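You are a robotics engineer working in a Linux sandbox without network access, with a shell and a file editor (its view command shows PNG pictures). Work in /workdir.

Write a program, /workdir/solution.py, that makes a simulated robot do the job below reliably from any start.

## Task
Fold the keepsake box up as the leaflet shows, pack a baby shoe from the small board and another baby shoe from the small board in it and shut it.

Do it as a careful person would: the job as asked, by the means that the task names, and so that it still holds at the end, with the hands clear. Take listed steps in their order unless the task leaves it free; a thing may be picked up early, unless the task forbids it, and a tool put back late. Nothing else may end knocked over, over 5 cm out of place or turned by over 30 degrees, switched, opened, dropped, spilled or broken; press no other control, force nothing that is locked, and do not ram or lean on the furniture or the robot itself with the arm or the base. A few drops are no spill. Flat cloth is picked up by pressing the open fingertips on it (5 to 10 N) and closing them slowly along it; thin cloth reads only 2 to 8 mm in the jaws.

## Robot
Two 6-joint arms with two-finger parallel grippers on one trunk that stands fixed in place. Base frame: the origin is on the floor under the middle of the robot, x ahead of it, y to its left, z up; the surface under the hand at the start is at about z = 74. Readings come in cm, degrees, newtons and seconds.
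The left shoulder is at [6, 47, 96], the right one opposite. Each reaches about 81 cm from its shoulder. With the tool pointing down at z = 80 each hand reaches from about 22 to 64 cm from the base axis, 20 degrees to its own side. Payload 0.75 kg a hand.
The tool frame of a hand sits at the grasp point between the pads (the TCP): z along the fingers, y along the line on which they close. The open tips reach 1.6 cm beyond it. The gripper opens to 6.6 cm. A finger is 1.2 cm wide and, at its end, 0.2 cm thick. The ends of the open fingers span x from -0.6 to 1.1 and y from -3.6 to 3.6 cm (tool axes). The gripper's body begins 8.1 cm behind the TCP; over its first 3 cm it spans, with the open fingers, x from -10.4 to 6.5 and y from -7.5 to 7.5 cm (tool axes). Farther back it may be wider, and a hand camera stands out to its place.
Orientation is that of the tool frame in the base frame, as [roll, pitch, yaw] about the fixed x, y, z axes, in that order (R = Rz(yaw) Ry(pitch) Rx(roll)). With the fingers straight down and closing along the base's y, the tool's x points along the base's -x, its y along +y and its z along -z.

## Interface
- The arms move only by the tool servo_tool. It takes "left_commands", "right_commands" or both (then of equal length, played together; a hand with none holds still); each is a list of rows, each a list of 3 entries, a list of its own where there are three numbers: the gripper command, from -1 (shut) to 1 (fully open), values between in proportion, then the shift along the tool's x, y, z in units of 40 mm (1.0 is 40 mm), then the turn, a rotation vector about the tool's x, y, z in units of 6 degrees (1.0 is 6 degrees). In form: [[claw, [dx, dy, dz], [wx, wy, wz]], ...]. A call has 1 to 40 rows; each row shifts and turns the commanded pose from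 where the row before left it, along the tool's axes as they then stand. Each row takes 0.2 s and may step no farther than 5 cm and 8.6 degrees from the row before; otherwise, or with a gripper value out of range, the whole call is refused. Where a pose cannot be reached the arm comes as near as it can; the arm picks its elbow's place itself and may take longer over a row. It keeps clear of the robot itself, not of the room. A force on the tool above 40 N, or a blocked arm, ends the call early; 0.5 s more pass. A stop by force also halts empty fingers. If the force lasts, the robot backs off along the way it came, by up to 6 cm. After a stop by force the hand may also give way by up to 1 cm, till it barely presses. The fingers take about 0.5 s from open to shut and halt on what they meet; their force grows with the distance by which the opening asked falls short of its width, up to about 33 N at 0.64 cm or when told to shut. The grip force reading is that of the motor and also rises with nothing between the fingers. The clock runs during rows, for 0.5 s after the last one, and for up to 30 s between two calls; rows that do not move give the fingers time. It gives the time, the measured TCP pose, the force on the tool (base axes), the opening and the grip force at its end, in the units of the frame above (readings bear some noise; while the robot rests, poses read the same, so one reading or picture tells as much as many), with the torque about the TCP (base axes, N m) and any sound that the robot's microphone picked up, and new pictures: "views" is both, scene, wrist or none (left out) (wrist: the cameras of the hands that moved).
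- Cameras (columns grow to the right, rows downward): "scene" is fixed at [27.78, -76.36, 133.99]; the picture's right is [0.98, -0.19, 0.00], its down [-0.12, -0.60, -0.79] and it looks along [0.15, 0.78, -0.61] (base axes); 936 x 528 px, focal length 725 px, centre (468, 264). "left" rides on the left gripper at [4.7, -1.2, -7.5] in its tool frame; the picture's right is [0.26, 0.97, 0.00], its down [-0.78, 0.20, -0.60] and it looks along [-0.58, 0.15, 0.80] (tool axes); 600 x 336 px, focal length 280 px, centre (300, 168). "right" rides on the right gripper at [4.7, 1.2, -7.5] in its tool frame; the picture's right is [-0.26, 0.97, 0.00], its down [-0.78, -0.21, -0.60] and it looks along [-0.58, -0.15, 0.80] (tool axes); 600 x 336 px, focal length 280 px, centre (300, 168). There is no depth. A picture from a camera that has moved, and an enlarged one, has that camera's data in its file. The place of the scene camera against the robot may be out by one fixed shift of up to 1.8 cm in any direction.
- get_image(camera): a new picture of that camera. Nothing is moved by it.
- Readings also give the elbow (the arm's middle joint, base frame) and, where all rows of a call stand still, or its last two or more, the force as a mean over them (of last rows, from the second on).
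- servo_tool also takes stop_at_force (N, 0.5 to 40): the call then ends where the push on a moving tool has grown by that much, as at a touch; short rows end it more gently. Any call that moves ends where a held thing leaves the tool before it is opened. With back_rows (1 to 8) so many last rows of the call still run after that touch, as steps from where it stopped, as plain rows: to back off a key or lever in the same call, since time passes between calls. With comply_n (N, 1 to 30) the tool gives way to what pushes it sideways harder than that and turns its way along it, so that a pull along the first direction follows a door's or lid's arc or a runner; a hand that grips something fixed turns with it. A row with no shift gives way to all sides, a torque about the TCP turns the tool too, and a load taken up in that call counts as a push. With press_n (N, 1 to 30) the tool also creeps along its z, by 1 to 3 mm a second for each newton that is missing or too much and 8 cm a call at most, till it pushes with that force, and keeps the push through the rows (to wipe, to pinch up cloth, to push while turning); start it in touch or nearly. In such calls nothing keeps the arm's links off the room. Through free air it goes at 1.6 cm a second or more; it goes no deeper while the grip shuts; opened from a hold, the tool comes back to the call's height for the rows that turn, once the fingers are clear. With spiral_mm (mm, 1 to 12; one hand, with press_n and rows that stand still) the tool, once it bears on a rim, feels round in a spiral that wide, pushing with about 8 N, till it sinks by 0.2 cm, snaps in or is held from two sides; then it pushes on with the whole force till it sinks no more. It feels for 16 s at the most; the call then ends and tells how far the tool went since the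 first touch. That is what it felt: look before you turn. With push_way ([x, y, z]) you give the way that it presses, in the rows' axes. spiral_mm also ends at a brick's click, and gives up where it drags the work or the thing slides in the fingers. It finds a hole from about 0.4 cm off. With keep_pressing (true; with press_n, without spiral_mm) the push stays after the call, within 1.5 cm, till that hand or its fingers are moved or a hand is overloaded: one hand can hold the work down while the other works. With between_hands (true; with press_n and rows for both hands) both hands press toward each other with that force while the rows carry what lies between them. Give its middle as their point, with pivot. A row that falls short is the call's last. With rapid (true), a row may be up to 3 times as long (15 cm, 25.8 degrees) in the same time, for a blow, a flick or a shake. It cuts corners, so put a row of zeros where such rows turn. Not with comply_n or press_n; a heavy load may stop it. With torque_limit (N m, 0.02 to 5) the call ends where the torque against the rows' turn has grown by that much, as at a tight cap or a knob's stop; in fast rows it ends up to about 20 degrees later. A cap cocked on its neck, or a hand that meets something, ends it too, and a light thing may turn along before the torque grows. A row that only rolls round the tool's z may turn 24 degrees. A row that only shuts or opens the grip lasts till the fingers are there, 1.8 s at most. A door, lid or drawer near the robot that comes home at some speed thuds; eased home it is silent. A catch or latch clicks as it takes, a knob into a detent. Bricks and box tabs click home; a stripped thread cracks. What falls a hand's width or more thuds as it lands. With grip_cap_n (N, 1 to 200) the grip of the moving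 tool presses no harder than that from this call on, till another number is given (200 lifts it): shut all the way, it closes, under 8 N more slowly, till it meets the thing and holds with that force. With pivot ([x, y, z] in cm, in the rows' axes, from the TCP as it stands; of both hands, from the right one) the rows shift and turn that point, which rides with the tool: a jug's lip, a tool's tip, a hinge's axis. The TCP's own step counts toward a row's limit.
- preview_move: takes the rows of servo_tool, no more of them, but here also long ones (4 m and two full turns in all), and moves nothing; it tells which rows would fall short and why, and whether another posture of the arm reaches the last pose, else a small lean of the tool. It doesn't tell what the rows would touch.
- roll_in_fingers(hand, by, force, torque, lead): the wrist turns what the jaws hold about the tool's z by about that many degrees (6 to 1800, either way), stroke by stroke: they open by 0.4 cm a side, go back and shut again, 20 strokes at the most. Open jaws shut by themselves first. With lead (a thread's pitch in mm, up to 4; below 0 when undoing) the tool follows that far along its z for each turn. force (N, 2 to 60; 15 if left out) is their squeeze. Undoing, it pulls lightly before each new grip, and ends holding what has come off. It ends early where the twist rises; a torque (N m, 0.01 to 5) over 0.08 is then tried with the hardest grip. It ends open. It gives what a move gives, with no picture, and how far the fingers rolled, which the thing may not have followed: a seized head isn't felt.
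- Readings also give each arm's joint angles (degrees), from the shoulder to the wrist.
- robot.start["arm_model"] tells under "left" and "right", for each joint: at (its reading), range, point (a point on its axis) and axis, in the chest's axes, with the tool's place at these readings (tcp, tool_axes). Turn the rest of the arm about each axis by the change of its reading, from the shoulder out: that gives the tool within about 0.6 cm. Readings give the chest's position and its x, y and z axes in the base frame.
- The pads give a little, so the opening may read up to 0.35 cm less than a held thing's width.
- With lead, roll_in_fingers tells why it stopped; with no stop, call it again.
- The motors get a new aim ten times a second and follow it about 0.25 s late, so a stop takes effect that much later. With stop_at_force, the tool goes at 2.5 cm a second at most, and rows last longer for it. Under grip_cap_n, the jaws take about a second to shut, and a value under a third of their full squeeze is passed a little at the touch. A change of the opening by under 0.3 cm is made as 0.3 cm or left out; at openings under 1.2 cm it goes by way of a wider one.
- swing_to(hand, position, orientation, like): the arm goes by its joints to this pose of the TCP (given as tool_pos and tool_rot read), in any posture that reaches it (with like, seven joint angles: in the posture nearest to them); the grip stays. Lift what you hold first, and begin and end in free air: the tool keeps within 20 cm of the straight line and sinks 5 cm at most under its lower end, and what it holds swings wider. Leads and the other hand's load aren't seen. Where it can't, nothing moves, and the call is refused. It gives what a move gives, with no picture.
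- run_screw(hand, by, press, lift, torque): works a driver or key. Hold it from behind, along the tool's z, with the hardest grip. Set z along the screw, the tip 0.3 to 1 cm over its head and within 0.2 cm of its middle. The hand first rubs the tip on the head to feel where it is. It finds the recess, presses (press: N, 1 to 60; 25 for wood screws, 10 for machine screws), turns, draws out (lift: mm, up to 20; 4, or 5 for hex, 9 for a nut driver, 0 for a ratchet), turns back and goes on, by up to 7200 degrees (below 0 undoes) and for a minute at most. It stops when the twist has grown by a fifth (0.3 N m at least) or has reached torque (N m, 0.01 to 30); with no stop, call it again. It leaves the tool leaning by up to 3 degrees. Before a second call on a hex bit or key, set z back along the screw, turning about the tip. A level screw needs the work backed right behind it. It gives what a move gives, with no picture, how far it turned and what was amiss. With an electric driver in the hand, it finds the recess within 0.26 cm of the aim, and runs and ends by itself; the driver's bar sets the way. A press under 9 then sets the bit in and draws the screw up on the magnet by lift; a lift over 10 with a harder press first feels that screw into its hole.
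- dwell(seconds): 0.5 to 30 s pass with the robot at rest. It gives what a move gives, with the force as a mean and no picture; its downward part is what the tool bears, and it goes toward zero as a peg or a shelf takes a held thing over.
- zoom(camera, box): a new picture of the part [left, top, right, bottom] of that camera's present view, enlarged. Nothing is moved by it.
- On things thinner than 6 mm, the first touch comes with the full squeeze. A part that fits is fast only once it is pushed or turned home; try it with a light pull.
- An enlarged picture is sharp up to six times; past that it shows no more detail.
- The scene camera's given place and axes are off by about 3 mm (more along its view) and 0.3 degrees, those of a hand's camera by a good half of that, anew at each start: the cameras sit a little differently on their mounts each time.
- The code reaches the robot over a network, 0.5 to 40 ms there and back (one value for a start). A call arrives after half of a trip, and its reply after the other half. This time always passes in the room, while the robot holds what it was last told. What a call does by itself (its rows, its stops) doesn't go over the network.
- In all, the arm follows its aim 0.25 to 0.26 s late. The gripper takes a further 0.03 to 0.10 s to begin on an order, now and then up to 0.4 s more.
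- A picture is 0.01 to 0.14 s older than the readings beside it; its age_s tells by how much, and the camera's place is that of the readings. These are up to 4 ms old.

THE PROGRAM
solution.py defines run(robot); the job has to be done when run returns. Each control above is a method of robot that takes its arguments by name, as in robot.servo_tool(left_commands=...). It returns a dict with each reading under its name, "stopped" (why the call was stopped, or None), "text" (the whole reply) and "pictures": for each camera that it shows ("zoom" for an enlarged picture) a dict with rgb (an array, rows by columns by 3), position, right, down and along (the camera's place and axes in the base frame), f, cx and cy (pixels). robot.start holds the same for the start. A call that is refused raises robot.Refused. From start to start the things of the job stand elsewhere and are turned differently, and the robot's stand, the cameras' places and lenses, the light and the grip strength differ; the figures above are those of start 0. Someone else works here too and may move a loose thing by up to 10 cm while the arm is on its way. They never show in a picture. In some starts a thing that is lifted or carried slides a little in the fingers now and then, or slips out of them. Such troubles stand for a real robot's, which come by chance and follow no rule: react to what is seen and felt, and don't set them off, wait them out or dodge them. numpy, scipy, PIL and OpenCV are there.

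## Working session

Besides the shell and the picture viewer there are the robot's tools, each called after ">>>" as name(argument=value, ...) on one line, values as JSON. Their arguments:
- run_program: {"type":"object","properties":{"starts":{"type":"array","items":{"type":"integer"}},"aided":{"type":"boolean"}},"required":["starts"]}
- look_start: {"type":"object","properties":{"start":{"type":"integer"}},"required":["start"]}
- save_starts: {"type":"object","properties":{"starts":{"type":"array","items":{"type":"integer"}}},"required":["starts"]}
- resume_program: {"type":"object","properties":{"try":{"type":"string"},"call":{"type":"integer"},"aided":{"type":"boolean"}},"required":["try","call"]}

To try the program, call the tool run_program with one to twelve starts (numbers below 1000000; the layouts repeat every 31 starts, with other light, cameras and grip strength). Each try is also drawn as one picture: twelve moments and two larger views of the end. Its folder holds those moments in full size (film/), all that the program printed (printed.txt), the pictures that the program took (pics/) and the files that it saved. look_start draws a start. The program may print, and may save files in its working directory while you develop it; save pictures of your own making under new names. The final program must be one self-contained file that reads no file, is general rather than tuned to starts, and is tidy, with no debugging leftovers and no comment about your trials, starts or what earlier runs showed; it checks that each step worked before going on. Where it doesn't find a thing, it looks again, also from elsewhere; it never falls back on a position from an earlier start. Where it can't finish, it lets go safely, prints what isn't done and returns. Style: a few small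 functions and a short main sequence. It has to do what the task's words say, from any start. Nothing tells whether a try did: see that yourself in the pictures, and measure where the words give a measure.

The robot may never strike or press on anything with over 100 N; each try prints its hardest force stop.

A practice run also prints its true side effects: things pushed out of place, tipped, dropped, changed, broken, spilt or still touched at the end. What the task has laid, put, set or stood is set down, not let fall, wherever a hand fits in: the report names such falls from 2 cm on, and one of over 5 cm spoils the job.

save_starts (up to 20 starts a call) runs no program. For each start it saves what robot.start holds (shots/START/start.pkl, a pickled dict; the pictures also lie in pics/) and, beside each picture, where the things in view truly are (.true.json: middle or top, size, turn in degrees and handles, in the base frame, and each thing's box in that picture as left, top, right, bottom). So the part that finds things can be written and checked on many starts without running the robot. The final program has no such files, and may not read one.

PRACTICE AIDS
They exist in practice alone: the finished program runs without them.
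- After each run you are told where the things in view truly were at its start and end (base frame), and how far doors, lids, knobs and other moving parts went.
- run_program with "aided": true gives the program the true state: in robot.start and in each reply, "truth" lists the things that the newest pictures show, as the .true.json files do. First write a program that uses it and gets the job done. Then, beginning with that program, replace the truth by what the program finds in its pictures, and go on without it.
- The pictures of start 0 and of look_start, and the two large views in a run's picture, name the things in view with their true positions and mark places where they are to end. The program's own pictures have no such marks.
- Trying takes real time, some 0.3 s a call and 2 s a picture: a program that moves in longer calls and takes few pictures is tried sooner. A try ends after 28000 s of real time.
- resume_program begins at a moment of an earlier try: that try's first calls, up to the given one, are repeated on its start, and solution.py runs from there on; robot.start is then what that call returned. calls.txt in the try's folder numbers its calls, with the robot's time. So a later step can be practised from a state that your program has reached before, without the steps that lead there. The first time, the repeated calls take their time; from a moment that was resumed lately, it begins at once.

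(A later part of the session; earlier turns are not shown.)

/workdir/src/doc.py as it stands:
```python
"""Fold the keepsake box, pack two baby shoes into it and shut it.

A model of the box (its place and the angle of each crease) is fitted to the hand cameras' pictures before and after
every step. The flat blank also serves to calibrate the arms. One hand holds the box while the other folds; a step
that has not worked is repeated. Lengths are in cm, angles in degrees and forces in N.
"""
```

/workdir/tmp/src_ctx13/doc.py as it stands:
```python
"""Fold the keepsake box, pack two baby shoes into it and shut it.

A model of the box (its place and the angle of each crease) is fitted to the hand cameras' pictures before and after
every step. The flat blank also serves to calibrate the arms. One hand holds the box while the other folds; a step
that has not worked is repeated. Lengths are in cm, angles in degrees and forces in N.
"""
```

```bash
cd /workdir; cut -c1-150 runs/095*/log.txt | grep -v "^#[0-9]* roll" | head -100
```

```text
#322 look stand_back [223, 172] [ 34.  -10.8   0. ] moved [-1.5 -2.2  0.8] err [-0.2 -0.3  0. ] front:0>9(8) top:0>0(1)
#322 carry right 8.15 37.95 [ 34.  -10.8   0. ] [35.  -8.5  0. ]
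#326 look approach [193, 72] [ 33.9 -10.8   0.1] moved [-0.1 -0.   0.1] err [-0.3 -0.3  0.1]
#333 look stand_back [220, 211] [35.2 -8.4 -0.2] moved [ 0.2  0.1 -0.2] err [-0.2 -0.3 -0.2]
#337 look approach [179, 25] [35.1 -8.4 -0.2] moved [-0.1  0.  -0. ] err [-0.3 -0.3 -0.2]
#338 hold [ 2.4 -1.6  0.6] F[-0.1 -0.1 18.6] w0.0 fbe=90 fw=88 nbe=90 nw=88 ffe=89 nfe=90 front=8 inner=1 [35.5, -8.0, 0.0]
#340 look steady [175] [35.4 -8.2  0. ] moved [0.2 0.1 0.3] err [-0.1 -0.2  0. ]
#340 hold [ 2.1 -1.8  0.6] F[-0.7  0.4 19.7] w0.0 fbe=90 fw=88 nbe=90 nw=88 ffe=89 nfe=90 front=8 inner=1 [35.5, -8.0, 0.0]
#341 down [ 1.6 17.5  0.1] F[-0.3 -0.3  1.8] w6.55 inner=1 [35.5, -8.0, 0.0]
#342 push [ 1.7 16.6  0. ] F[ 1.5  6.9 10.9] w6.61 front=2 [35.5, -8.0, 0.0]
#343   walk 0.4 4 0 11 ahead-0.04 g-0.02 lead0.06 [ 1.7 16.6  0.1] F[-0.5  8.6 -0.1] w6.61 front=2 [35.5, -8.0, 0.0]
#344   walk 0.4 4 5 11 ahead0.04 g-0.00 lead-0.04 [ 1.6 16.5  0.4] F[-2.2  8.6  1.5] w6.61 front=5 [35.5, -8.0, 0.0]
#345   walk 0.5 4 10 11 ahead0.03 g0.01 lead-0.03 [ 1.6 16.5  0.3] F[-3. 10.  2.] w6.61 front=3 [35.5, -8.0, 0.0]
#346   walk 0.6 4 14 11 ahead0.02 g0.02 lead0.01 [ 1.5 16.5  0.3] F[-3.3 11.4  2. ] w6.61 inner=2 top=2 front=2 [35.5, -8.0, 0.0]
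#347   walk 0.6 4 19 11 ahead0.05 g0.05 lead0.10 [ 1.4 16.5  0.3] F[-5.  11.9  3.3] w6.61 inner=2 top=3 front=2 [35.5, -8.0, 0.0]
#348   walk 0.7 4 24 11 ahead-0.01 g0.05 lead0.18 [ 1.4 16.5  0.3] F[-3.7 11.6  3.3] w6.61 inner=3 top=3 front=2 [35.5, -8.0, 0.0]
#349   walk 0.7 7 24 1 ahead0.10 g0.11 lead0.23 [ 0.9 16.4  0.6] F[-5.4 11.6  2. ] w6.61 front=4 [35.5, -8.0, 0.0]
#350   walk 0.7 10 24 -9 ahead-0.01 g0.11 lead0.25 [ 0.4 16.5  0.8] F[-5.6 11.9  1.3] w6.61 front=5 [35.5, -8.0, 0.0]
#351   walk 0.7 10 19 -9 ahead0.16 g0.20 lead0.07 [ 0.6 16.3  1. ] F[3.1 3.8 0. ] w6.61 front=8 [35.5, -8.0, 0.0]
#352   walk 0.7 10 14 -9 ahead0.09 g0.25 lead0.01 [ 0.7 16.3  0.8] F[ 2.   3.5 -1.3] w6.61 front=7 [35.5, -8.0, 0.0]
#353   walk 0.7 10 9 -9 ahead0.11 g0.32 lead-0.01 [ 0.8 16.2  0.7] F[ 4.3  3.7 -0.8] w6.61 front=7 [35.5, -8.1, 0.0]
#354   walk 0.7 10 4 -9 ahead0.15 g0.41 lead-0.14 [ 0.9 16.1  0.8] F[ 3.6  3.5 -1.3] w6.61 front=8 [35.5, -8.1, 0.0]
#355   walk 0.7 10 4 1 ahead0.22 g0.54 lead-0.22 [ 1.4 15.9  0.7] F[ 3.5  2.1 -0.3] w6.61 front=9 [35.5, -8.1, 0.0]
#356   walk 0.7 10 4 11 ahead-0.01 g0.53 lead-0.27 [ 1.9 16.1  0.7] F[2.5 7.5 0. ] w6.61 front=9 [35.5, -8.1, 0.0]
#357   walk 0.7 11 9 11 ahead0.06 g0.57 lead-0.17 [ 1.8 16.   0.6] F[-3.  11.6  4.6] w6.61 front=8 [35.5, -8.1, 0.0]
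#358   walk 0.7 12 14 11 ahead0.13 g0.65 lead-0.12 [ 1.7 15.9  0.7] F[-2.   9.9  3.4] w6.61 front=9 [35.5, -8.1, 0.0]
#359   walk 0.7 13 19 11 ahead0.13 g0.73 lead-0.08 [ 1.5 15.8  0.9] F[-2.6 10.2  3.3] w6.61 front=10 [35.5, -8.1, 0.0]
#360   walk 0.7 14 24 11 ahead0.28 g0.89 lead-0.03 [ 1.3 15.6  0.9] F[-3.2  9.7  2.2] w6.61 front=11 [35.5, -8.1, 0.0]
#361   walk 1.2 14 24 6 ahead0.12 g0.96 lead0.07 [ 1.  15.6  0.9] F[-5.  12.   3.8] w6.61 front=11 [35.5, -8.1, 0.0]
#362   walk 1.6 14 24 0 ahead0.27 g1.13 lead0.01 [ 0.8 15.3  1.2] F[-3.2  6.3  0.7] w6.61 inner=2 top=2 front=14 [35.5, -8.1, 0.0]
#363   walk 6.1 17 21 0 ahead0.92 g1.68 lead-0.13 [ 0.6 14.6  2. ] F[ 2.9 -2.5 -3. ] w6.58 inner=3 top=4 front=19 [35.5, -8.1, 0.0]
#364   walk 10.5 19 19 0 ahead0.71 g2.10 lead-0.16 [ 0.7 14.2  2.5] F[ 3.  -1.9 -2.4] w6.58 inner=4 top=4 front=20 [35.5, -8.1, 0.0]
#365   walk 15.0 22 16 0 ahead0.63 g2.48 lead-0.24 [ 0.8 13.8  3.1] F[ 3.3 -0.4 -2. ] w6.58 inner=4 top=5 front=22 [35.5, -8.1, 0.0]
#366   walk 21.2 26 15 0 ahead0.49 g2.70 lead-0.30 [ 0.7 13.4  3.9] F[ 3.4 -0.9 -1.6] w6.58 inner=5 top=6 front=24 [35.5, -8.1, 0.0]
#367   walk 27.5 30 14 0 ahead0.55 g2.70 lead-0.40 [ 0.5 13.2  4.8] F[ 2.8 -1.3 -1.4] w6.58 inner=5 top=6 front=25 [35.5, -8.1, 0.0]
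#368   walk 33.8 34 13 0 ahead0.00 g2.70 lead-0.47 [ 0.5 13.4  5.7] F[ 2.5 -1.6 -3.5] w6.58 inner=6 top=6 front=26 [35.5, -8.1, 0.0]
#369   walk 40.0 38 12 0 ahead0.00 g2.70 lead-0.56 [ 0.6 13.4  6.8] F[ 2.9 -2.3 -2.5] w6.58 inner=6 top=7 front=28 [35.5, -8.1, 0.0]
#370   walk 48.6 36 11 0 ahead0.00 g2.70 lead-0.45 [ 0.3 13.1  7.9] F[ 1.6  1.4 -2.5] w6.58 inner=6 top=7 front=34 [35.5, -8.1, 0.0]
#371   walk 57.1 34 11 0 ahead0.00 g2.70 lead-0.34 [-0.2 12.1  9.1] F[ 0.   0.7 -2. ] w6.58 inner=6 top=7 front=42 [35.5, -8.1, 0.0]
#372   walk 65.7 32 10 0 ahead0.00 g2.70 lead-0.19 [-0.8 11.1 10.1] F[ 0.6  1.5 -3.6] w6.58 inner=5 top=6 front=51 [35.5, -8.1, 0.0]
#373   walk 74.3 31 10 0 ahead0.00 g2.70 lead-0.14 [-1.3  9.7 10.9] F[-2.3  3.3 -1.1] w6.58 inner=5 top=6 front=61 [35.5, -8.1, 0.0]
#374   walk 82.9 29 9 0 ahead0.00 g2.70 lead-0.13 [-1.9  8.2 11.5] F[-1.8  3.9  0.8] w6.58 inner=5 top=5 front=70 [35.5, -8.1, 0.0]
#375   walk 91.4 27 9 0 ahead0.00 g2.70 lead-0.10 [-2.5  6.7 11.8] F[-1.9  4.1  0.3] w6.58 inner=4 top=5 front=79 [35.5, -8.1, 0.0]
#376   walk 100.0 25 8 0 ahead0.00 g2.70 lead-0.13 [-3.1  5.  12. ] F[-1.2  4.6  0.2] w6.58 inner=4 top=5 front=88 [35.5, -8.1, 0.0]
#377   walk 109.8 25 7 0 ahead0.00 g2.70 lead-0.11 [-3.2  3.9 11.7] F[-2.2  5.5  0.6] w6.58 inner=8 top=9 front=90 [35.5, -8.1, 0.0]
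#378   walk 119.5 25 6 0 ahead0.00 g2.70 lead-0.13 [-3.2  3.1 11.3] F[-2.7  6.2  1.5] w6.22 inner=13 top=16 front=90 [35.5, -8.1, 0.0]
#379   walk 129.2 25 5 0 ahead0.00 g2.70 lead-0.11 [-3.1  2.6 10.8] F[-1.3  5.5  3.9] w5.68 inner=13 top=25 front=90 [35.5, -8.1, 0.0]
#380   walk 139.0 25 4 0 ahead0.00 g2.70 lead-0.17 [-3.1  2.1 10.2] F[-1.4  4.7  3.5] w5.38 inner=13 top=35 front=90 [35.5, -8.1, 0.0]
#381   walk 148.8 25 3 0 ahead0.00 g2.70 lead-0.18 [-3.1  1.8  9.5] F[ 0.6 -0.7  4.3] w4.7 inner=13 top=44 front=90 [35.5, -8.1, 0.0]
#382   walk 158.5 25 2 0 ahead0.00 g2.70 lead-0.23 [-3.2  1.7  8.7] F[ 1.6 -0.5  4.1] w4.26 inner=12 top=53 front=90 [35.5, -8.1, 0.0]
#383   walk 168.2 25 1 0 ahead0.00 g2.70 lead-0.35 [-3.3  1.8  7.7] F[ 1.  -0.9  2.9] w3.92 inner=12 top=64 front=90 [35.5, -8.1, 0.0]
#384   walk 178.0 25 0 0 ahead0.00 g2.70 lead-0.51 [-3.4  2.1  6.8] F[ 1.  -2.   3.2] w3.92 inner=12 top=78 front=88 [35.5, -8.1, 0.0]
#384 peak178 g2.70 lead-0.51 [-3.4  2.1  6.8] F[ 1.  -2.   3.2] w3.92 inner=12 top=78 front=88 [35.5, -8.1, 0.0]
#385 hold [ 2.2 -1.9  0.7] F[-0.6 -1.9 20.4] w0.0 fbe=90 fw=88 nbe=90 nw=89 ffe=90 inner=1 front=51 nfe=91 top=38 [35.5, -8.1, 0.0]
#390 look stand_back [189, 200] [35.4 -8.5 -0.2] moved [-0.  -0.3 -0.2] err [-0.1 -0.4 -0.2] front:46>49(51) top:44>40(38)
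#394 look approach [179, 25] [35.3 -9.  -0.3] moved [-0.1 -0.4 -0.1] err [-0.2 -0.9 -0.3]
#395 hold [ 2.7 -0.3  0.7] F[ 0.5  1.1 17.4] w0.0 fw=88 fbe=90 nbe=90 ffe=90 nw=89 front=50 nfe=90 top=38 inner=1 [35.7, -7.9, 0.0]
#397 look steady [167] [35.5 -8.3 -0.2] moved [0.3 0.7 0.1] err [-0.2 -0.4 -0.2]
#397 hold [ 2.4 -0.9  0.7] F[-0.2  1.2 18.1] w0.0 fw=88 fbe=90 nbe=90 ffe=90 nw=89 front=50 nfe=90 top=38 inner=1 [35.7, -7.9, 0.0]
#398 over [-3.9 16.   7.5] F[ 0.6 -0.4  1.3] w6.61 fw=88 fbe=90 inner=1 top=38 nbe=90 front=50 ffe=90 nfe=90 nw=89 [35.7, -7.9, 0.0]
STOP 409 stopped in row 2 (left hand): the held thing left the tool; the commanded pose is now the measured one
STOP 410 stopped in row 2 (left hand): the held thing left the tool; the commanded pose is now the measured one
#413 pinch [-3.4  8.8  1. ] F[ 1.2 -1.6 -0.8] w0.87 nfe=90 front=90 inner=109 top=71 fbe=90 fw=90 nw=90 nbe=90 ffe=90 [36.5, -7.4, -1.0]
#414 light [-4.  8.  1.] F[-2.4  4.5 -0.4] w0.9 nfe=90 front=90 inner=108 top=72 fw=90 fbe=90 nw=90 ffe=90 nbe=90 [36.1, -8.1, 0.0]
SOUND 415 heard: click, click
#415 down [-4.   8.   0.7] F[ 1.3 -2.3  7.9] w0.9 nfe=90 front=90 inner=100 top=80 fw=90 fbe=90 nw=90 ffe=90 nbe=90 [36.1, -8.1, 0.0]
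#416 open [-4.  8.  1.] F[-0.2  0.1 -1.1] w4.03 nfe=90 inner=98 front=90 top=81 fw=90 fbe=90 nw=90 ffe=90 nbe=90 [36.0, -8.0, 0.0]
#417 hold [ 2.6 -1.   0.8] F[-0.2  0.7  0.2] w0.0 top=81 fw=90 fbe=90 nfe=90 inner=98 front=90 nbe=90 ffe=90 nw=90 [36.0, -8.0, 0.0]
#422 look stand_back [203, 237] [35.7 -8.4  0.3] moved [ 0.1 -0.1  0.5] err [-0.3 -0.4  0.3] front:90>86(90) top:81>68(81) inner:99>45(98)
```

```bash
cd /workdir; python3 dev/final.py; python3 -c "import solution"; cp solution.py tmp/final_096.py; md5sum solution.py; diff tmp/final_091.py solution.py
```

```text
undefined set() unused {None, '_', '__init__'} 1439 lines
7dcc34c77002896da67abaf148abd3ec  solution.py
820c820
< def insist(rig, box, action, done, what, tries=6):
---
> def insist(rig, box, action, done, what, tries=8):
938,939c938,940
<         gone += .6 * ahead
<         if ahead > .65 or gone > 2.6:
---
>         gone = min(gone + .6 * ahead, 2.7)
>         bowed = not single and angle > walk[-1][0] + 1      # a bowed panel lets the finger run on under it
>         if (ahead > .65 or gone > 2.6) and not bowed:
```

>>> run_program(starts=[124,125,126,127,128,129,130,131,132,133,134,145])

```text
start 124: the program ran to its end; ended at 1367 s after 767 calls; force stops 0; side effects: none; picture: runs/096_start124/film.png
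truly, at the start (base frame, cm): keepsake box middle [41.0, -1.6, 74.1], turned -171.0 degrees; baby shoe middle [44.2, 27.9, 76.2], turned -68.0 degrees; keepsake box inside top [41.0, -1.8, 74.3], turned -171.0 degrees; baby shoe middle [30.9, 23.5, 76.2], turned -73.0 degrees; small board middle [37.5, 25.8, 74.2], turned -71.0 degrees; keepsake box right back ear middle [32.0, -14.0, 74.1], turned to 0.0 degrees (shut 90.0, open 0.0); keepsake box right side middle [30.2, -3.4, 74.1], turned to -0.0 degrees (shut 90.0, open 0.0); keepsake box back wall middle [42.8, -12.4, 74.1], turned to -0.0 degrees (shut 90.0, open 0.0); keepsake box inner wall middle [38.2, 15.2, 74.1], turned to -0.0 degrees (shut 90.0, open 0.0); keepsake box right lid wing middle [34.9, -24.6, 74.1], turned to 0.0 degrees (shut 90.0, open 0.0); keepsake box wall top middle [38.7, 12.2, 74.1], turned to -0.0 degrees (shut 90.0, open 0.0); keepsake box right front ear middle [28.5, 7.2, 74.1], turned to -0.0 degrees (shut 90.0, open 0.0); keepsake box lid middle [44.5, -22.6, 74.1], turned to 0.0 degrees (shut 90.0, open 0.0); keepsake box front wall middle [39.2, 9.2, 74.1], turned to -0.0 degrees (shut 90.0, open 0.0); keepsake box left back ear middle [53.5, -10.4, 74.1], turned to 0.0 degrees (shut 90.0, open 0.0); keepsake box left side middle [51.8, 0.2, 74.1], turned to -0.0 degrees (shut 90.0, open 0.0)
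truly, at the end (base frame, cm): keepsake box wall top middle [35.0, 3.2, 79.7], turned to 82.3 degrees (shut 90.0, open 0.0); small board middle [37.7, 25.7, 74.2], turned -71.0 degrees; keepsake box front wall middle [35.0, 3.6, 76.9], turned to 89.5 degrees (shut 90.0, open 0.0); keepsake box inner wall middle [35.0, 2.9, 77.0], turned to 96.9 degrees (shut 90.0, open 0.0); keepsake box lid flap middle [35.0, 2.4, 76.9], turned to 86.1 degrees (shut 90.0, open 0.0); keepsake box lid middle [35.2, -5.3, 79.4], turned to 93.8 degrees (shut 90.0, open 0.0); keepsake box right side middle [27.0, -4.8, 76.9], turned to 89.8 degrees (shut 90.0, open 0.0); keepsake box back wall middle [35.3, -12.9, 76.9], turned to 87.8 degrees (shut 90.0, open 0.0); keepsake box left side middle [43.3, -4.4, 76.9], turned to 90.0 degrees (shut 90.0, open 0.0)
truly, parts that move: keepsake box right back ear turns from 90 (shut) to 0 (open) degrees: 0 at the start, -50.4 to 154 on the way, 89.5 at the end; keepsake box right side turns from 90 (shut) to 0 (open) degrees: -0 at the start, -0 to 152.3 on the way, 89.8 at the end; keepsake box back wall turns from 90 (shut) to 0 (open) degrees: -0 at the start, -0.8 to 90.5 on the way, 87.8 at the end; keepsake box inner wall turns from 90 (shut) to 0 (open) degrees: -0 at the start, -0.1 to 109.6 on the way, 96.9 at the end; keepsake box right lid wing turns from 90 (shut) to 0 (open) degrees: 0 at the start, 0 to 161 on the way, 92.2 at the end; keepsake box wall top turns from 90 (shut) to 0 (open) degrees: -0 at the start, -0 to 98.2 on the way, 82.3 at the end; keepsake box right front ear turns from 90 (shut) to 0 (open) degrees: -0 at the start, -50.5 to 153.9 on the way, 89.6 at the end; keepsake box lid turns from 90 (shut) to 0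 (open) degrees: 0 at the start, -0.2 to 93.8 on the way, 93.8 at the end

start 125: the program ran to its end; ended at 1327 s after 752 calls; force stops 0; side effects: none; picture: runs/096_start125/film.png
truly, at the start (base frame, cm): keepsake box middle [43.9, -6.7, 74.1], turned 173.0 degrees; baby shoe middle [44.6, 27.0, 76.2], turned 78.0 degrees; keepsake box inside top [43.9, -6.9, 74.3], turned 173.0 degrees; baby shoe middle [58.1, 23.3, 76.2], turned 73.0 degrees; keepsake box right back ear middle [31.8, -16.0, 74.1], turned to 0.0 degrees (shut 90.0, open 0.0); keepsake box right side middle [33.1, -5.3, 74.1], turned to -0.0 degrees (shut 90.0, open 0.0); keepsake box back wall middle [42.6, -17.5, 74.1], turned to -0.0 degrees (shut 90.0, open 0.0); keepsake box right front ear middle [34.5, 5.4, 74.1], turned to -0.0 degrees (shut 90.0, open 0.0); keepsake box right lid wing middle [31.5, -26.9, 74.1], turned to 0.0 degrees (shut 90.0, open 0.0); keepsake box lid middle [41.2, -27.8, 74.1], turned to 0.0 degrees (shut 90.0, open 0.0); keepsake box inner wall middle [46.1, 10.2, 74.1], turned to -0.0 degrees (shut 90.0, open 0.0); keepsake box wall top middle [45.7, 7.2, 74.1], turned to -0.0 degrees (shut 90.0, open 0.0); keepsake box front wall middle [45.3, 4.2, 74.1], turned to -0.0 degrees (shut 90.0, open 0.0); keepsake box left back ear middle [53.4, -18.7, 74.1], turned to 0.0 degrees (shut 90.0, open 0.0); keepsake box left side middle [54.8, -8.1, 74.1], turned to -0.0 degrees (shut 90.0, open 0.0); small board middle [51.3, 25.1, 74.2], turned 75.0 degrees
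truly, at the end (base frame, cm): keepsake box wall top middle [34.7, 3.0, 79.7], turned to 82.0 degrees (shut 90.0, open 0.0); keepsake box front wall middle [34.7, 3.3, 76.9], turned to 89.6 degrees (shut 90.0, open 0.0); keepsake box inner wall middle [34.7, 2.7, 77.0], turned to 98.1 degrees (shut 90.0, open 0.0); keepsake box lid middle [34.7, -5.6, 79.4], turned to 94.1 degrees (shut 90.0, open 0.0); small board middle [51.4, 25.0, 74.2], turned 75.0 degrees; keepsake box right side middle [26.5, -4.8, 76.9], turned to 89.8 degrees (shut 90.0, open 0.0); keepsake box right lid wing middle [27.0, -5.3, 77.2], turned to 91.2 degrees (shut 90.0, open 0.0); keepsake box back wall middle [34.6, -13.1, 76.9], turned to 87.8 degrees (shut 90.0, open 0.0); keepsake box left side middle [42.8, -4.9, 76.9], turned to 90.2 degrees (shut 90.0, open 0.0); red network plug middle [41.3, -64.6, 75.8], turned 0.0 degrees; black power plug middle [36.5, -69.3, 75.8], turned 0.0 degrees
truly, parts that move: keepsake box right back ear turns from 90 (shut) to 0 (open) degrees: 0 at the start, -54.8 to 153.6 on the way, 89.5 at the end; keepsake box right side turns from 90 (shut) to 0 (open) degrees: -0 at the start, -0 to 153.5 on the way, 89.8 at the end; keepsake box back wall turns from 90 (shut) to 0 (open) degrees: -0 at the start, -1 to 90.4 on the way, 87.8 at the end; keepsake box right front ear turns from 90 (shut) to 0 (open) degrees: -0 at the start, -54.8 to 153.4 on the way, 89.6 at the end; keepsake box right lid wing turns from 90 (shut) to 0 (open) degrees: 0 at the start, 0 to 158.4 on the way, 91.2 at the end; keepsake box lid turns from 90 (shut) to 0 (open) degrees: 0 at the start, -0.2 to 94.1 on the way, 94.1 at the end; keepsake box inner wall turns from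 90 (shut) to 0 (open) degrees: -0 at the start, -0 to 109.8 on the way, 98.1 at the end; keepsake box wall top turns from 90 (shut) to 0 (open) degrees: -0 at the start, -0.1 to 98.2 on the way, 82 at the end

start 126: the program ran to its end; ended at 1310 s after 738 calls; force stops 0; side effects: none; picture: runs/096_start126/film.png
truly, at the start (base frame, cm): keepsake box middle [45.6, -9.7, 74.1], turned -147.0 degrees; baby shoe middle [41.2, 37.3, 76.2], turned 158.0 degrees; keepsake box inside top [45.7, -9.9, 74.3], turned -147.0 degrees; baby shoe middle [36.5, 24.1, 76.2], turned 163.0 degrees; keepsake box right front ear middle [30.6, -6.7, 74.1], turned to -0.0 degrees (shut 90.0, open 0.0); small board middle [38.9, 30.7, 74.2], turned 160.0 degrees; keepsake box front wall middle [39.7, -0.6, 74.1], turned to -0.0 degrees (shut 90.0, open 0.0); keepsake box right side middle [36.5, -15.7, 74.1], turned to -0.0 degrees (shut 90.0, open 0.0); keepsake box wall top middle [38.0, 2.0, 74.1], turned to -0.0 degrees (shut 90.0, open 0.0); keepsake box inner wall middle [36.3, 4.6, 74.1], turned to 0.0 degrees (shut 90.0, open 0.0); keepsake box left front ear middle [48.9, 5.2, 74.1], turned to -0.0 degrees (shut 90.0, open 0.0); keepsake box right back ear middle [42.4, -24.7, 74.1], turned to 0.0 degrees (shut 90.0, open 0.0); keepsake box left side middle [54.8, -3.8, 74.1], turned to -0.0 degrees (shut 90.0, open 0.0); keepsake box back wall middle [51.6, -18.9, 74.1], turned to -0.0 degrees (shut 90.0, open 0.0); keepsake box left back ear middle [60.6, -12.8, 74.1], turned to 0.0 degrees (shut 90.0, open 0.0); keepsake box right lid wing middle [49.2, -33.2, 74.1], turned to 0.0 degrees (shut 90.0, open 0.0)
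truly, at the end (base frame, cm): keepsake box wall top middle [35.0, 3.4, 79.7], turned to 82.6 degrees (shut 90.0, open 0.0); keepsake box front wall middle [35.0, 3.7, 76.9], turned to 89.5 degrees (shut 90.0, open 0.0); keepsake box inner wall middle [35.0, 3.0, 77.0], turned to 96.7 degrees (shut 90.0, open 0.0); small board middle [38.7, 31.4, 74.2], turned 157.0 degrees; keepsake box lid middle [35.1, -5.2, 79.4], turned to 94.1 degrees (shut 90.0, open 0.0); keepsake box right side middle [26.9, -4.5, 76.9], turned to 90.3 degrees (shut 90.0, open 0.0); keepsake box right lid wing middle [27.5, -5.0, 77.2], turned to 92.3 degrees (shut 90.0, open 0.0); keepsake box back wall middle [35.1, -12.7, 76.9], turned to 87.8 degrees (shut 90.0, open 0.0); keepsake box left side middle [43.2, -4.4, 76.9], turned to 89.6 degrees (shut 90.0, open 0.0)
truly, parts that move: keepsake box right front ear turns from 90 (shut) to 0 (open) degrees: -0 at the start, -60.3 to 154.1 on the way, 89.6 at the end; keepsake box front wall turns from 90 (shut) to 0 (open) degrees: -0 at the start, -2.4 to 90.5 on the way, 89.5 at the end; keepsake box right side turns from 90 (shut) to 0 (open) degrees: -0 at the start, -0 to 155.1 on the way, 90.3 at the end; keepsake box wall top turns from 90 (shut) to 0 (open) degrees: -0 at the start, -0.1 to 98.2 on the way, 82.6 at the end; keepsake box inner wall turns from 90 (shut) to 0 (open) degrees: 0 at the start, 0 to 109.8 on the way, 96.7 at the end; keepsake box left front ear turns from 90 (shut) to 0 (open) degrees: -0 at the start, -46.2 to 152.9 on the way, 89.6 at the end; keepsake box right back ear turns from 90 (shut) to 0 (open) degrees: 0 at the start, -60.2 to 153.2 on the way, 89.5 at the end; keepsake box left side turns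 from 90 (shut) to 0 (open) degrees: -0 at the start, -0 to 151.4 on the way, 89.6 at the end

start 127: the program ran to its end; ended at 1349 s after 778 calls; force stops 0; side effects: none; picture: runs/096_start127/film.png
truly, at the start (base frame, cm): keepsake box middle [32.7, 6.4, 74.1], turned -179.0 degrees; baby shoe middle [50.8, 30.1, 76.2], turned 80.0 degrees; keepsake box inside top [32.7, 6.2, 74.3], turned -179.0 degrees; baby shoe middle [36.9, 32.0, 76.2], turned 85.0 degrees; keepsake box back wall middle [32.9, -4.5, 74.1], turned to -0.0 degrees (shut 90.0, open 0.0); keepsake box right side middle [21.8, 6.2, 74.1], turned to -0.0 degrees (shut 90.0, open 0.0); keepsake box right back ear middle [22.0, -4.5, 74.1], turned to 0.0 degrees (shut 90.0, open 0.0); small board middle [43.8, 31.0, 74.2], turned 82.0 degrees; keepsake box left side middle [43.7, 6.6, 74.1], turned to -0.0 degrees (shut 90.0, open 0.0); keepsake box left back ear middle [43.8, -4.2, 74.1], turned to 0.0 degrees (shut 90.0, open 0.0); keepsake box front wall middle [32.6, 17.3, 74.1], turned to -0.0 degrees (shut 90.0, open 0.0); keepsake box lid middle [33.1, -14.9, 74.1], turned to 0.0 degrees (shut 90.0, open 0.0); keepsake box right front ear middle [21.7, 17.0, 74.1], turned to -0.0 degrees (shut 90.0, open 0.0); keepsake box right lid wing middle [23.3, -15.4, 74.1], turned to 0.0 degrees (shut 90.0, open 0.0); keepsake box wall top middle [32.5, 20.4, 74.1], turned to -0.0 degrees (shut 90.0, open 0.0); keepsake box inner wall middle [32.4, 23.5, 74.1], turned to -0.0 degrees (shut 90.0, open 0.0)
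truly, at the end (base frame, cm): keepsake box wall top middle [34.7, 3.6, 79.7], turned to 81.1 degrees (shut 90.0, open 0.0); keepsake box front wall middle [34.7, 3.9, 76.9], turned to 89.6 degrees (shut 90.0, open 0.0); keepsake box inner wall middle [34.7, 3.2, 77.0], turned to 98.0 degrees (shut 90.0, open 0.0); keepsake box lid flap middle [34.7, 2.8, 77.0], turned to 86.3 degrees (shut 90.0, open 0.0); small board middle [43.9, 31.3, 74.2], turned 83.0 degrees; keepsake box lid middle [34.7, -5.0, 79.5], turned to 93.5 degrees (shut 90.0, open 0.0); keepsake box right side middle [26.5, -4.2, 76.9], turned to 89.7 degrees (shut 90.0, open 0.0); keepsake box right lid wing middle [27.0, -4.7, 77.3], turned to 90.8 degrees (shut 90.0, open 0.0); keepsake box back wall middle [34.6, -12.5, 76.9], turned to 87.8 degrees (shut 90.0, open 0.0); keepsake box left side middle [42.8, -4.3, 76.9], turned to 89.7 degrees (shut 90.0, open 0.0); keepsake box leaflet middle [67.4, -1.6, 87.3], turned -71.0 degrees
truly, parts that move: keepsake box back wall turns from 90 (shut) to 0 (open) degrees: -0 at the start, -1 to 90.5 on the way, 87.8 at the end; keepsake box right side turns from 90 (shut) to 0 (open) degrees: -0 at the start, -0 to 152.9 on the way, 89.7 at the end; keepsake box right back ear turns from 90 (shut) to 0 (open) degrees: 0 at the start, -51.1 to 154.5 on the way, 89.5 at the end; keepsake box left side turns from 90 (shut) to 0 (open) degrees: -0 at the start, -0 to 155.6 on the way, 89.7 at the end; keepsake box left back ear turns from 90 (shut) to 0 (open) degrees: 0 at the start, -62.2 to 152.7 on the way, 89.5 at the end; keepsake box front wall turns from 90 (shut) to 0 (open) degrees: -0 at the start, -3.6 to 90.5 on the way, 89.6 at the end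; keepsake box lid turns from 90 (shut) to 0 (open) degrees: 0 at the start, -0.2 to 93.5 on the way, 93.5 at the end; keepsake box right front ear turns from 90 (shut) to 0 (open) degrees: -0 at the start, -51.1 to 154.2 on the way, 89.6 at the end

start 128: the program ran to its end; ended at 1252 s after 715 calls; force stops 0; side effects: none; picture: runs/096_start128/film.png
truly, at the start (base frame, cm): keepsake box middle [44.6, -1.7, 74.1], turned 179.0 degrees; baby shoe middle [49.6, 30.5, 76.2], turned 64.0 degrees; keepsake box inside top [44.6, -1.9, 74.3], turned 179.0 degrees; baby shoe middle [36.8, 36.2, 76.2], turned 69.0 degrees; keepsake box right side middle [33.6, -1.5, 74.1], turned to -0.0 degrees (shut 90.0, open 0.0); keepsake box right back ear middle [33.5, -12.3, 74.1], turned to 0.0 degrees (shut 90.0, open 0.0); keepsake box right front ear middle [33.8, 9.2, 74.1], turned to -0.0 degrees (shut 90.0, open 0.0); small board middle [43.2, 33.3, 74.2], turned 66.0 degrees; keepsake box back wall middle [44.4, -12.6, 74.1], turned to -0.0 degrees (shut 90.0, open 0.0); keepsake box right lid wing middle [34.4, -23.2, 74.1], turned to 0.0 degrees (shut 90.0, open 0.0); keepsake box inner wall middle [44.8, 15.4, 74.1], turned to -0.0 degrees (shut 90.0, open 0.0); keepsake box wall top middle [44.8, 12.3, 74.1], turned to -0.0 degrees (shut 90.0, open 0.0); keepsake box front wall middle [44.7, 9.2, 74.1], turned to -0.0 degrees (shut 90.0, open 0.0); keepsake box lid middle [44.3, -23.0, 74.1], turned to 0.0 degrees (shut 90.0, open 0.0); keepsake box left back ear middle [55.3, -12.6, 74.1], turned to 0.0 degrees (shut 90.0, open 0.0); keepsake box left side middle [55.5, -1.8, 74.1], turned to -0.0 degrees (shut 90.0, open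 0.0)
truly, at the end (base frame, cm): keepsake box middle [35.6, -5.4, 74.1], turned 180.0 degrees; keepsake box wall top middle [35.6, 2.5, 79.7], turned to 81.0 degrees (shut 90.0, open 0.0); keepsake box front wall middle [35.7, 2.8, 76.9], turned to 89.6 degrees (shut 90.0, open 0.0); keepsake box inner wall middle [35.6, 2.1, 77.0], turned to 98.2 degrees (shut 90.0, open 0.0); keepsake box lid flap middle [35.6, 1.6, 77.0], turned to 86.3 degrees (shut 90.0, open 0.0); small board middle [43.2, 33.3, 74.2], turned 66.0 degrees; keepsake box lid middle [35.6, -6.1, 79.5], turned to 93.5 degrees (shut 90.0, open 0.0); keepsake box right side middle [27.4, -5.3, 76.9], turned to 89.5 degrees (shut 90.0, open 0.0); keepsake box right lid wing middle [27.9, -5.7, 77.3], turned to 91.4 degrees (shut 90.0, open 0.0); keepsake box back wall middle [35.5, -13.7, 76.9], turned to 87.8 degrees (shut 90.0, open 0.0); keepsake box left side middle [43.7, -5.5, 76.9], turned to 90.2 degrees (shut 90.0, open 0.0)
truly, parts that move: keepsake box right side turns from 90 (shut) to 0 (open) degrees: -0 at the start, -0 to 153.4 on the way, 89.5 at the end; keepsake box right back ear turns from 90 (shut) to 0 (open) degrees: 0 at the start, -53.1 to 154 on the way, 89.5 at the end; keepsake box right front ear turns from 90 (shut) to 0 (open) degrees: -0 at the start, -53.1 to 154 on the way, 89.6 at the end; keepsake box back wall turns from 90 (shut) to 0 (open) degrees: -0 at the start, -0.9 to 90.5 on the way, 87.8 at the end; keepsake box right lid wing turns from 90 (shut) to 0 (open) degrees: 0 at the start, 0 to 162.5 on the way, 91.4 at the end; keepsake box inner wall turns from 90 (shut) to 0 (open) degrees: -0 at the start, -0 to 109.3 on the way, 98.2 at the end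; keepsake box wall top turns from 90 (shut) to 0 (open) degrees: -0 at the start, -0 to 98 on the way, 81 at the end; keepsake box front wall turns from 90 (shut) to 0 (open) degrees: -0 at the start, -3.1 to 90.5 on the way, 89.6 at the end

start 129: the program ran to its end; ended at 1306 s after 739 calls; force stops 0; side effects: none; picture: runs/096_start129/film.png
truly, at the start (base frame, cm): keepsake box middle [42.5, -10.8, 74.1], turned 170.0 degrees; baby shoe middle [46.7, 26.2, 76.2], turned -108.0 degrees; keepsake box inside top [42.5, -11.0, 74.3], turned 170.0 degrees; baby shoe middle [33.6, 31.1, 76.2], turned -113.0 degrees; keepsake box back wall middle [40.7, -21.6, 74.1], turned to -0.0 degrees (shut 90.0, open 0.0); keepsake box right side middle [31.8, -9.0, 74.1], turned to -0.0 degrees (shut 90.0, open 0.0); small board middle [40.2, 28.7, 74.2], turned -111.0 degrees; keepsake box right back ear middle [30.0, -19.6, 74.1], turned to 0.0 degrees (shut 90.0, open 0.0); keepsake box left side middle [53.3, -12.7, 74.1], turned to -0.0 degrees (shut 90.0, open 0.0); keepsake box front wall middle [44.4, -0.1, 74.1], turned to -0.0 degrees (shut 90.0, open 0.0); keepsake box left back ear middle [51.4, -23.3, 74.1], turned to 0.0 degrees (shut 90.0, open 0.0); keepsake box right front ear middle [33.6, 1.6, 74.1], turned to -0.0 degrees (shut 90.0, open 0.0); keepsake box wall top middle [44.9, 3.0, 74.1], turned to -0.0 degrees (shut 90.0, open 0.0); keepsake box lid middle [38.9, -31.9, 74.1], turned to 0.0 degrees (shut 90.0, open 0.0); keepsake box left front ear middle [55.1, -2.1, 74.1], turned to -0.0 degrees (shut 90.0, open 0.0); keepsake box right lid wing middle [29.2, -30.5, 74.1], turned to 0.0 degrees (shut 90.0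, open 0.0)
truly, at the end (base frame, cm): keepsake box middle [34.4, -4.9, 74.1], turned -180.0 degrees; keepsake box wall top middle [34.4, 3.0, 79.7], turned to 81.7 degrees (shut 90.0, open 0.0); keepsake box front wall middle [34.4, 3.3, 76.9], turned to 89.5 degrees (shut 90.0, open 0.0); keepsake box inner wall middle [34.4, 2.6, 77.0], turned to 97.5 degrees (shut 90.0, open 0.0); keepsake box lid flap middle [34.4, 2.1, 76.8], turned to 85.8 degrees (shut 90.0, open 0.0); small board middle [40.1, 28.4, 74.2], turned -111.0 degrees; keepsake box lid middle [34.4, -5.6, 79.4], turned to 94.1 degrees (shut 90.0, open 0.0); keepsake box right side middle [26.3, -4.9, 76.9], turned to 89.6 degrees (shut 90.0, open 0.0); keepsake box right lid wing middle [26.8, -5.3, 77.3], turned to 91.6 degrees (shut 90.0, open 0.0); keepsake box back wall middle [34.4, -13.1, 76.9], turned to 87.9 degrees (shut 90.0, open 0.0); keepsake box left side middle [42.6, -4.9, 76.9], turned to 89.7 degrees (shut 90.0, open 0.0); red network plug middle [41.3, -64.6, 75.8], turned 0.0 degrees; keepsake box leaflet middle [71.2, 4.5, 87.3], turned -105.0 degrees
truly, parts that move: keepsake box back wall turns from 90 (shut) to 0 (open) degrees: -0 at the start, -0.9 to 90.5 on the way, 87.9 at the end; keepsake box right side turns from 90 (shut) to 0 (open) degrees: -0 at the start, -0 to 151.3 on the way, 89.6 at the end; keepsake box right back ear turns from 90 (shut) to 0 (open) degrees: 0 at the start, -47.6 to 153.5 on the way, 89.5 at the end; keepsake box left side turns from 90 (shut) to 0 (open) degrees: -0 at the start, -0 to 156.5 on the way, 89.7 at the end; keepsake box front wall turns from 90 (shut) to 0 (open) degrees: -0 at the start, -2.6 to 90.5 on the way,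 89.5 at the end; keepsake box left back ear turns from 90 (shut) to 0 (open) degrees: 0 at the start, -65.3 to 153.3 on the way, 89.5 at the end; keepsake box right front ear turns from 90 (shut) to 0 (open) degrees: -0 at the start, -47.7 to 154.2 on the way, 89.6 at the end; keepsake box wall top turns from 90 (shut) to 0 (open) degrees: -0 at the start, -0.1 to 98.2 on the way, 81.7 at the end

start 130: the program ran to its end; ended at 1293 s after 730 calls; force stops 0; side effects: none; picture: runs/096_start130/film.png
truly, at the start (base frame, cm): keepsake box middle [37.5, -5.5, 74.1], turned -164.0 degrees; baby shoe middle [36.3, 30.7, 76.2], turned -120.0 degrees; keepsake box inside top [37.5, -5.7, 74.3], turned -164.0 degrees; baby shoe middle [48.7, 24.1, 76.2], turned -115.0 degrees; keepsake box right side middle [27.0, -8.4, 74.1], turned to -0.0 degrees (shut 90.0, open 0.0); small board middle [42.5, 27.4, 74.2], turned -118.0 degrees; keepsake box back wall middle [40.4, -16.0, 74.1], turned to -0.0 degrees (shut 90.0, open 0.0); keepsake box right back ear middle [29.9, -18.8, 74.1], turned to 0.0 degrees (shut 90.0, open 0.0); keepsake box front wall middle [34.6, 5.0, 74.1], turned to -0.0 degrees (shut 90.0, open 0.0); keepsake box right front ear middle [24.1, 2.0, 74.1], turned to -0.0 degrees (shut 90.0, open 0.0); keepsake box left side middle [48.0, -2.6, 74.1], turned to -0.0 degrees (shut 90.0, open 0.0); keepsake box inner wall middle [32.9, 11.0, 74.1], turned to -0.0 degrees (shut 90.0, open 0.0); keepsake box left back ear middle [50.9, -12.9, 74.1], turned to 0.0 degrees (shut 90.0, open 0.0); keepsake box wall top middle [33.7, 8.0, 74.1], turned to -0.0 degrees (shut 90.0, open 0.0); keepsake box lid middle [43.2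, -26.0, 74.1], turned to 0.0 degrees (shut 90.0, open 0.0); keepsake box right lid wing middle [33.8, -29.0, 74.1], turned to 0.0 degrees (shut 90.0, open 0.0)
truly, at the end (base frame, cm): keepsake box wall top middle [35.1, 3.5, 79.7], turned to 83.3 degrees (shut 90.0, open 0.0); keepsake box front wall middle [35.1, 3.8, 76.9], turned to 89.5 degrees (shut 90.0, open 0.0); keepsake box inner wall middle [35.1, 3.1, 77.0], turned to 95.9 degrees (shut 90.0, open 0.0); keepsake box lid flap middle [35.1, 2.7, 76.8], turned to 85.7 degrees (shut 90.0, open 0.0); small board middle [42.6, 27.2, 74.2], turned -118.0 degrees; keepsake box lid middle [35.0, -5.1, 79.4], turned to 94.1 degrees (shut 90.0, open 0.0); keepsake box right side middle [26.9, -4.3, 76.9], turned to 90.4 degrees (shut 90.0, open 0.0); keepsake box right lid wing middle [27.4, -4.7, 77.2], turned to 91.6 degrees (shut 90.0, open 0.0); keepsake box back wall middle [35.0, -12.6, 76.9], turned to 87.9 degrees (shut 90.0, open 0.0); keepsake box left side middle [43.2, -4.4, 76.9], turned to 89.9 degrees (shut 90.0, open 0.0); red network plug middle [36.3, -64.6, 75.8], turned 0.0 degrees; black power plug middle [31.5, -69.3, 75.8], turned 0.0 degrees
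truly, parts that move: keepsake box right side turns from 90 (shut) to 0 (open) degrees: -0 at the start, -0 to 158.3 on the way, 90.4 at the end; keepsake box back wall turns from 90 (shut) to 0 (open) degrees: -0 at the start, -0.4 to 90.5 on the way, 87.9 at the end; keepsake box right back ear turns from 90 (shut) to 0 (open) degrees: 0 at the start, -68.3 to 152.8 on the way, 89.5 at the end; keepsake box front wall turns from 90 (shut) to 0 (open) degrees: -0 at the start, -4.2 to 90.5 on the way, 89.5 at the end; keepsake box right front ear turns from 90 (shut) to 0 (open) degrees: -0 at the start, -68.3 to 153.9 on the way, 89.6 at the end; keepsake box left side turns from 90 (shut) to 0 (open) degrees: -0 at the start, -0 to 156.1 on the way, 89.9 at the end; keepsake box inner wall turns from 90 (shut) to 0 (open) degrees: -0 at the start, -0 to 109.1 on the way, 95.9 at the end; keepsake box left back ear turns from 90 (shut) to 0 (open) degrees: 0 at the start, -64.4 to 154 on the way, 89.5 at the end

start 131: the program ran to its end; ended at 1263 s after 729 calls; force stops 0; side effects: none; picture: runs/096_start131/film.png
truly, at the start (base frame, cm): keepsake box middle [47.9, -0.9, 74.1], turned -175.0 degrees; baby shoe middle [54.5, 28.0, 76.2], turned 98.0 degrees; keepsake box inside top [47.9, -1.0, 74.3], turned -175.0 degrees; baby shoe middle [40.7, 25.6, 76.2], turned 103.0 degrees; small board middle [47.6, 26.8, 74.2], turned 100.0 degrees; keepsake box inner wall middle [46.4, 16.1, 74.1], turned to -0.0 degrees (shut 90.0, open 0.0); keepsake box wall top middle [46.7, 13.1, 74.1], turned to -0.0 degrees (shut 90.0, open 0.0); keepsake box right side middle [37.1, -1.8, 74.1], turned to -0.0 degrees (shut 90.0, open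 0.0); keepsake box right back ear middle [38.0, -12.5, 74.1], turned to 0.0 degrees (shut 90.0, open 0.0); keepsake box front wall middle [46.9, 10.0, 74.1], turned to -0.0 degrees (shut 90.0, open 0.0); keepsake box left front ear middle [57.8, 10.8, 74.1], turned to -0.0 degrees (shut 90.0, open 0.0); keepsake box right front ear middle [36.1, 8.9, 74.1], turned to -0.0 degrees (shut 90.0, open 0.0); keepsake box right lid wing middle [40.1, -23.3, 74.1], turned to 0.0 degrees (shut 90.0, open 0.0); keepsake box back wall middle [48.9, -11.7, 74.1], turned to -0.0 degrees (shut 90.0, open 0.0); keepsake box lid middle [49.8, -22.1, 74.1], turned to 0.0 degrees (shut 90.0, open 0.0); keepsake box left side middle [58.8, 0.1, 74.1], turned to -0.0 degrees (shut 90.0, open 0.0)
truly, at the end (base frame, cm): keepsake box wall top middle [35.2, 3.0, 79.7], turned to 80.9 degrees (shut 90.0, open 0.0); keepsake box front wall middle [35.2, 3.3, 76.9], turned to 89.6 degrees (shut 90.0, open 0.0); keepsake box inner wall middle [35.2, 2.6, 77.0], turned to 98.3 degrees (shut 90.0, open 0.0); small board middle [47.6, 26.8, 74.2], turned 100.0 degrees; keepsake box lid middle [35.2, -5.6, 79.4], turned to 94.0 degrees (shut 90.0, open 0.0); keepsake box right side middle [27.0, -4.8, 76.9], turned to 89.6 degrees (shut 90.0, open 0.0); keepsake box right lid wing middle [27.6, -5.3, 77.3], turned to 92.1 degrees (shut 90.0, open 0.0); keepsake box back wall middle [35.1, -13.1, 76.9], turned to 87.8 degrees (shut 90.0, open 0.0); keepsake box left side middle [43.3, -4.9, 76.9], turned to 89.7 degrees (shut 90.0, open 0.0)
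truly, parts that move: keepsake box inner wall turns from 90 (shut) to 0 (open) degrees: -0 at the start, -0 to 110.5 on the way, 98.3 at the end; keepsake box wall top turns from 90 (shut) to 0 (open) degrees: -0 at the start, -0 to 98.1 on the way, 80.9 at the end; keepsake box right side turns from 90 (shut) to 0 (open) degrees: -0 at the start, -0 to 150.5 on the way, 89.6 at the end; keepsake box right back ear turns from 90 (shut) to 0 (open) degrees: 0 at the start, -43.3 to 153.9 on the way, 89.5 at the end; keepsake box front wall turns from 90 (shut) to 0 (open) degrees: -0 at the start, -2.4 to 90.5 on the way, 89.6 at the end; keepsake box left front ear turns from 90 (shut) to 0 (open) degrees: -0 at the start, -69 to 153.1 on the way, 89.6 at the end; keepsake box right front ear turns from 90 (shut) to 0 (open) degrees: -0 at the start, -43.4 to 154.7 on the way, 89.6 at the end; keepsake box right lid wing turns from 90 (shut) to 0 (open) degrees: 0 at the start, 0 to 161.9 on the way, 92.1 at the end

start 132: the program ran to its end; ended at 1315 s after 740 calls; force stops 0; side effects: none; picture: runs/096_start132/film.png
truly, at the start (base frame, cm): keepsake box middle [44.6, -3.7, 74.1], turned 173.0 degrees; baby shoe middle [31.4, 26.3, 76.2], turned -106.0 degrees; keepsake box inside top [44.5, -3.9, 74.3], turned 173.0 degrees; baby shoe middle [45.0, 23.0, 76.2], turned -101.0 degrees; keepsake box right side middle [33.7, -2.4, 74.1], turned to -0.0 degrees (shut 90.0, open 0.0); keepsake box right back ear middle [32.5, -13.1, 74.1], turned to 0.0 degrees (shut 90.0, open 0.0); keepsake box right front ear middle [35.0, 8.2, 74.1], turned to -0.0 degrees (shut 90.0, open 0.0); keepsake box back wall middle [43.3, -14.6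, 74.1], turned to -0.0 degrees (shut 90.0, open 0.0); keepsake box front wall middle [45.8, 7.2, 74.1], turned to -0.0 degrees (shut 90.0, open 0.0); small board middle [38.3, 24.7, 74.2], turned -104.0 degrees; keepsake box wall top middle [46.2, 10.2, 74.1], turned to -0.0 degrees (shut 90.0, open 0.0); keepsake box right lid wing middle [32.3, -24.1, 74.1], turned to 0.0 degrees (shut 90.0, open 0.0); keepsake box left side middle [55.4, -5.0, 74.1], turned to -0.0 degrees (shut 90.0, open 0.0); keepsake box inner wall middle [46.5, 13.2, 74.1], turned to 0.0 degrees (shut 90.0, open 0.0); keepsake box lid middle [42.1, -24.9, 74.1], turned to 0.0 degrees (shut 90.0, open 0.0); keepsake box left back ear middle [54.2, -15.6, 74.1], turned to 0.0 degrees (shut 90.0, open 0.0)
truly, at the end (base frame, cm): keepsake box wall top middle [35.4, 2.9, 79.7], turned to 82.3 degrees (shut 90.0, open 0.0); small board middle [38.2, 24.6, 74.2], turned -104.0 degrees; keepsake box front wall middle [35.4, 3.3, 76.9], turned to 89.6 degrees (shut 90.0, open 0.0); keepsake box inner wall middle [35.4, 2.6, 77.0], turned to 97.3 degrees (shut 90.0, open 0.0); keepsake box lid middle [35.1, -5.6, 79.4], turned to 94.1 degrees (shut 90.0, open 0.0); keepsake box right side middle [27.0, -4.7, 76.9], turned to 89.6 degrees (shut 90.0, open 0.0); keepsake box back wall middle [34.9, -13.2, 76.9], turned to 87.8 degrees (shut 90.0, open 0.0); keepsake box left side middle [43.3, -5.1, 76.9], turned to 89.6 degrees (shut 90.0, open 0.0)
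truly, parts that move: keepsake box right side turns from 90 (shut) to 0 (open) degrees: -0 at the start, -0 to 151.5 on the way, 89.6 at the end; keepsake box right back ear turns from 90 (shut) to 0 (open) degrees: 0 at the start, -48.1 to 153.2 on the way, 89.8 at the end; keepsake box right front ear turns from 90 (shut) to 0 (open) degrees: -0 at the start, -48.2 to 154.1 on the way, 89.6 at the end; keepsake box back wall turns from 90 (shut) to 0 (open) degrees: -0 at the start, -0.7 to 90.4 on the way, 87.8 at the end; keepsake box front wall turns from 90 (shut) to 0 (open) degrees: -0 at the start, -3.8 to 90.5 on the way, 89.6 at the end; keepsake box wall top turns from 90 (shut) to 0 (open) degrees: -0 at the start, -0.1 to 98.2 on the way, 82.3 at the end; keepsake box right lid wing turns from 90 (shut) to 0 (open) degrees: 0 at the start, 0 to 159.4 on the way, 92.1 at the end; keepsake box left side turns from 90 (shut) to 0 (open) degrees: -0 at the start, -0 to 151.6 on the way, 89.6 at the end

start 133: the program ran to its end; ended at 1430 s after 804 calls; force stops 0; side effects: none; picture: runs/096_start133/film.png
truly, at the start (base frame, cm): keepsake box middle [48.5, -1.2, 74.1], turned -177.0 degrees; baby shoe middle [60.1, 29.0, 76.2], turned -77.0 degrees; keepsake box inside top [48.5, -1.3, 74.3], turned -177.0 degrees; baby shoe middle [46.3, 26.6, 76.2], turned -82.0 degrees; keepsake box right side middle [37.6, -1.8, 74.1], turned to -0.0 degrees (shut 90.0, open 0.0); keepsake box right back ear middle [38.2, -12.5, 74.1], turned to 0.0 degrees (shut 90.0, open 0.0); keepsake box right front ear middle [37.0, 8.9, 74.1], turned to -0.0 degrees (shut 90.0, open 0.0); keepsake box back wall middle [49.1, -12.1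, 74.1], turned to -0.0 degrees (shut 90.0, open 0.0); keepsake box front wall middle [47.8, 9.7, 74.1], turned to -0.0 degrees (shut 90.0, open 0.0); keepsake box wall top middle [47.7, 12.8, 74.1], turned to -0.0 degrees (shut 90.0, open 0.0); keepsake box right lid wing middle [39.9, -23.4, 74.1], turned to 0.0 degrees (shut 90.0, open 0.0); keepsake box inner wall middle [47.5, 15.9, 74.1], turned to -0.0 degrees (shut 90.0, open 0.0); keepsake box lid middle [49.7, -22.5, 74.1], turned to 0.0 degrees (shut 90.0, open 0.0); keepsake box left side middle [59.4, -0.5, 74.1], turned to -0.0 degrees (shut 90.0, open 0.0); small board middle [53.2, 27.8, 74.2], turned -80.0 degrees; keepsake box left back ear middle [60.0, -11.3, 74.1], turned to 0.0 degrees (shut 90.0, open 0.0)
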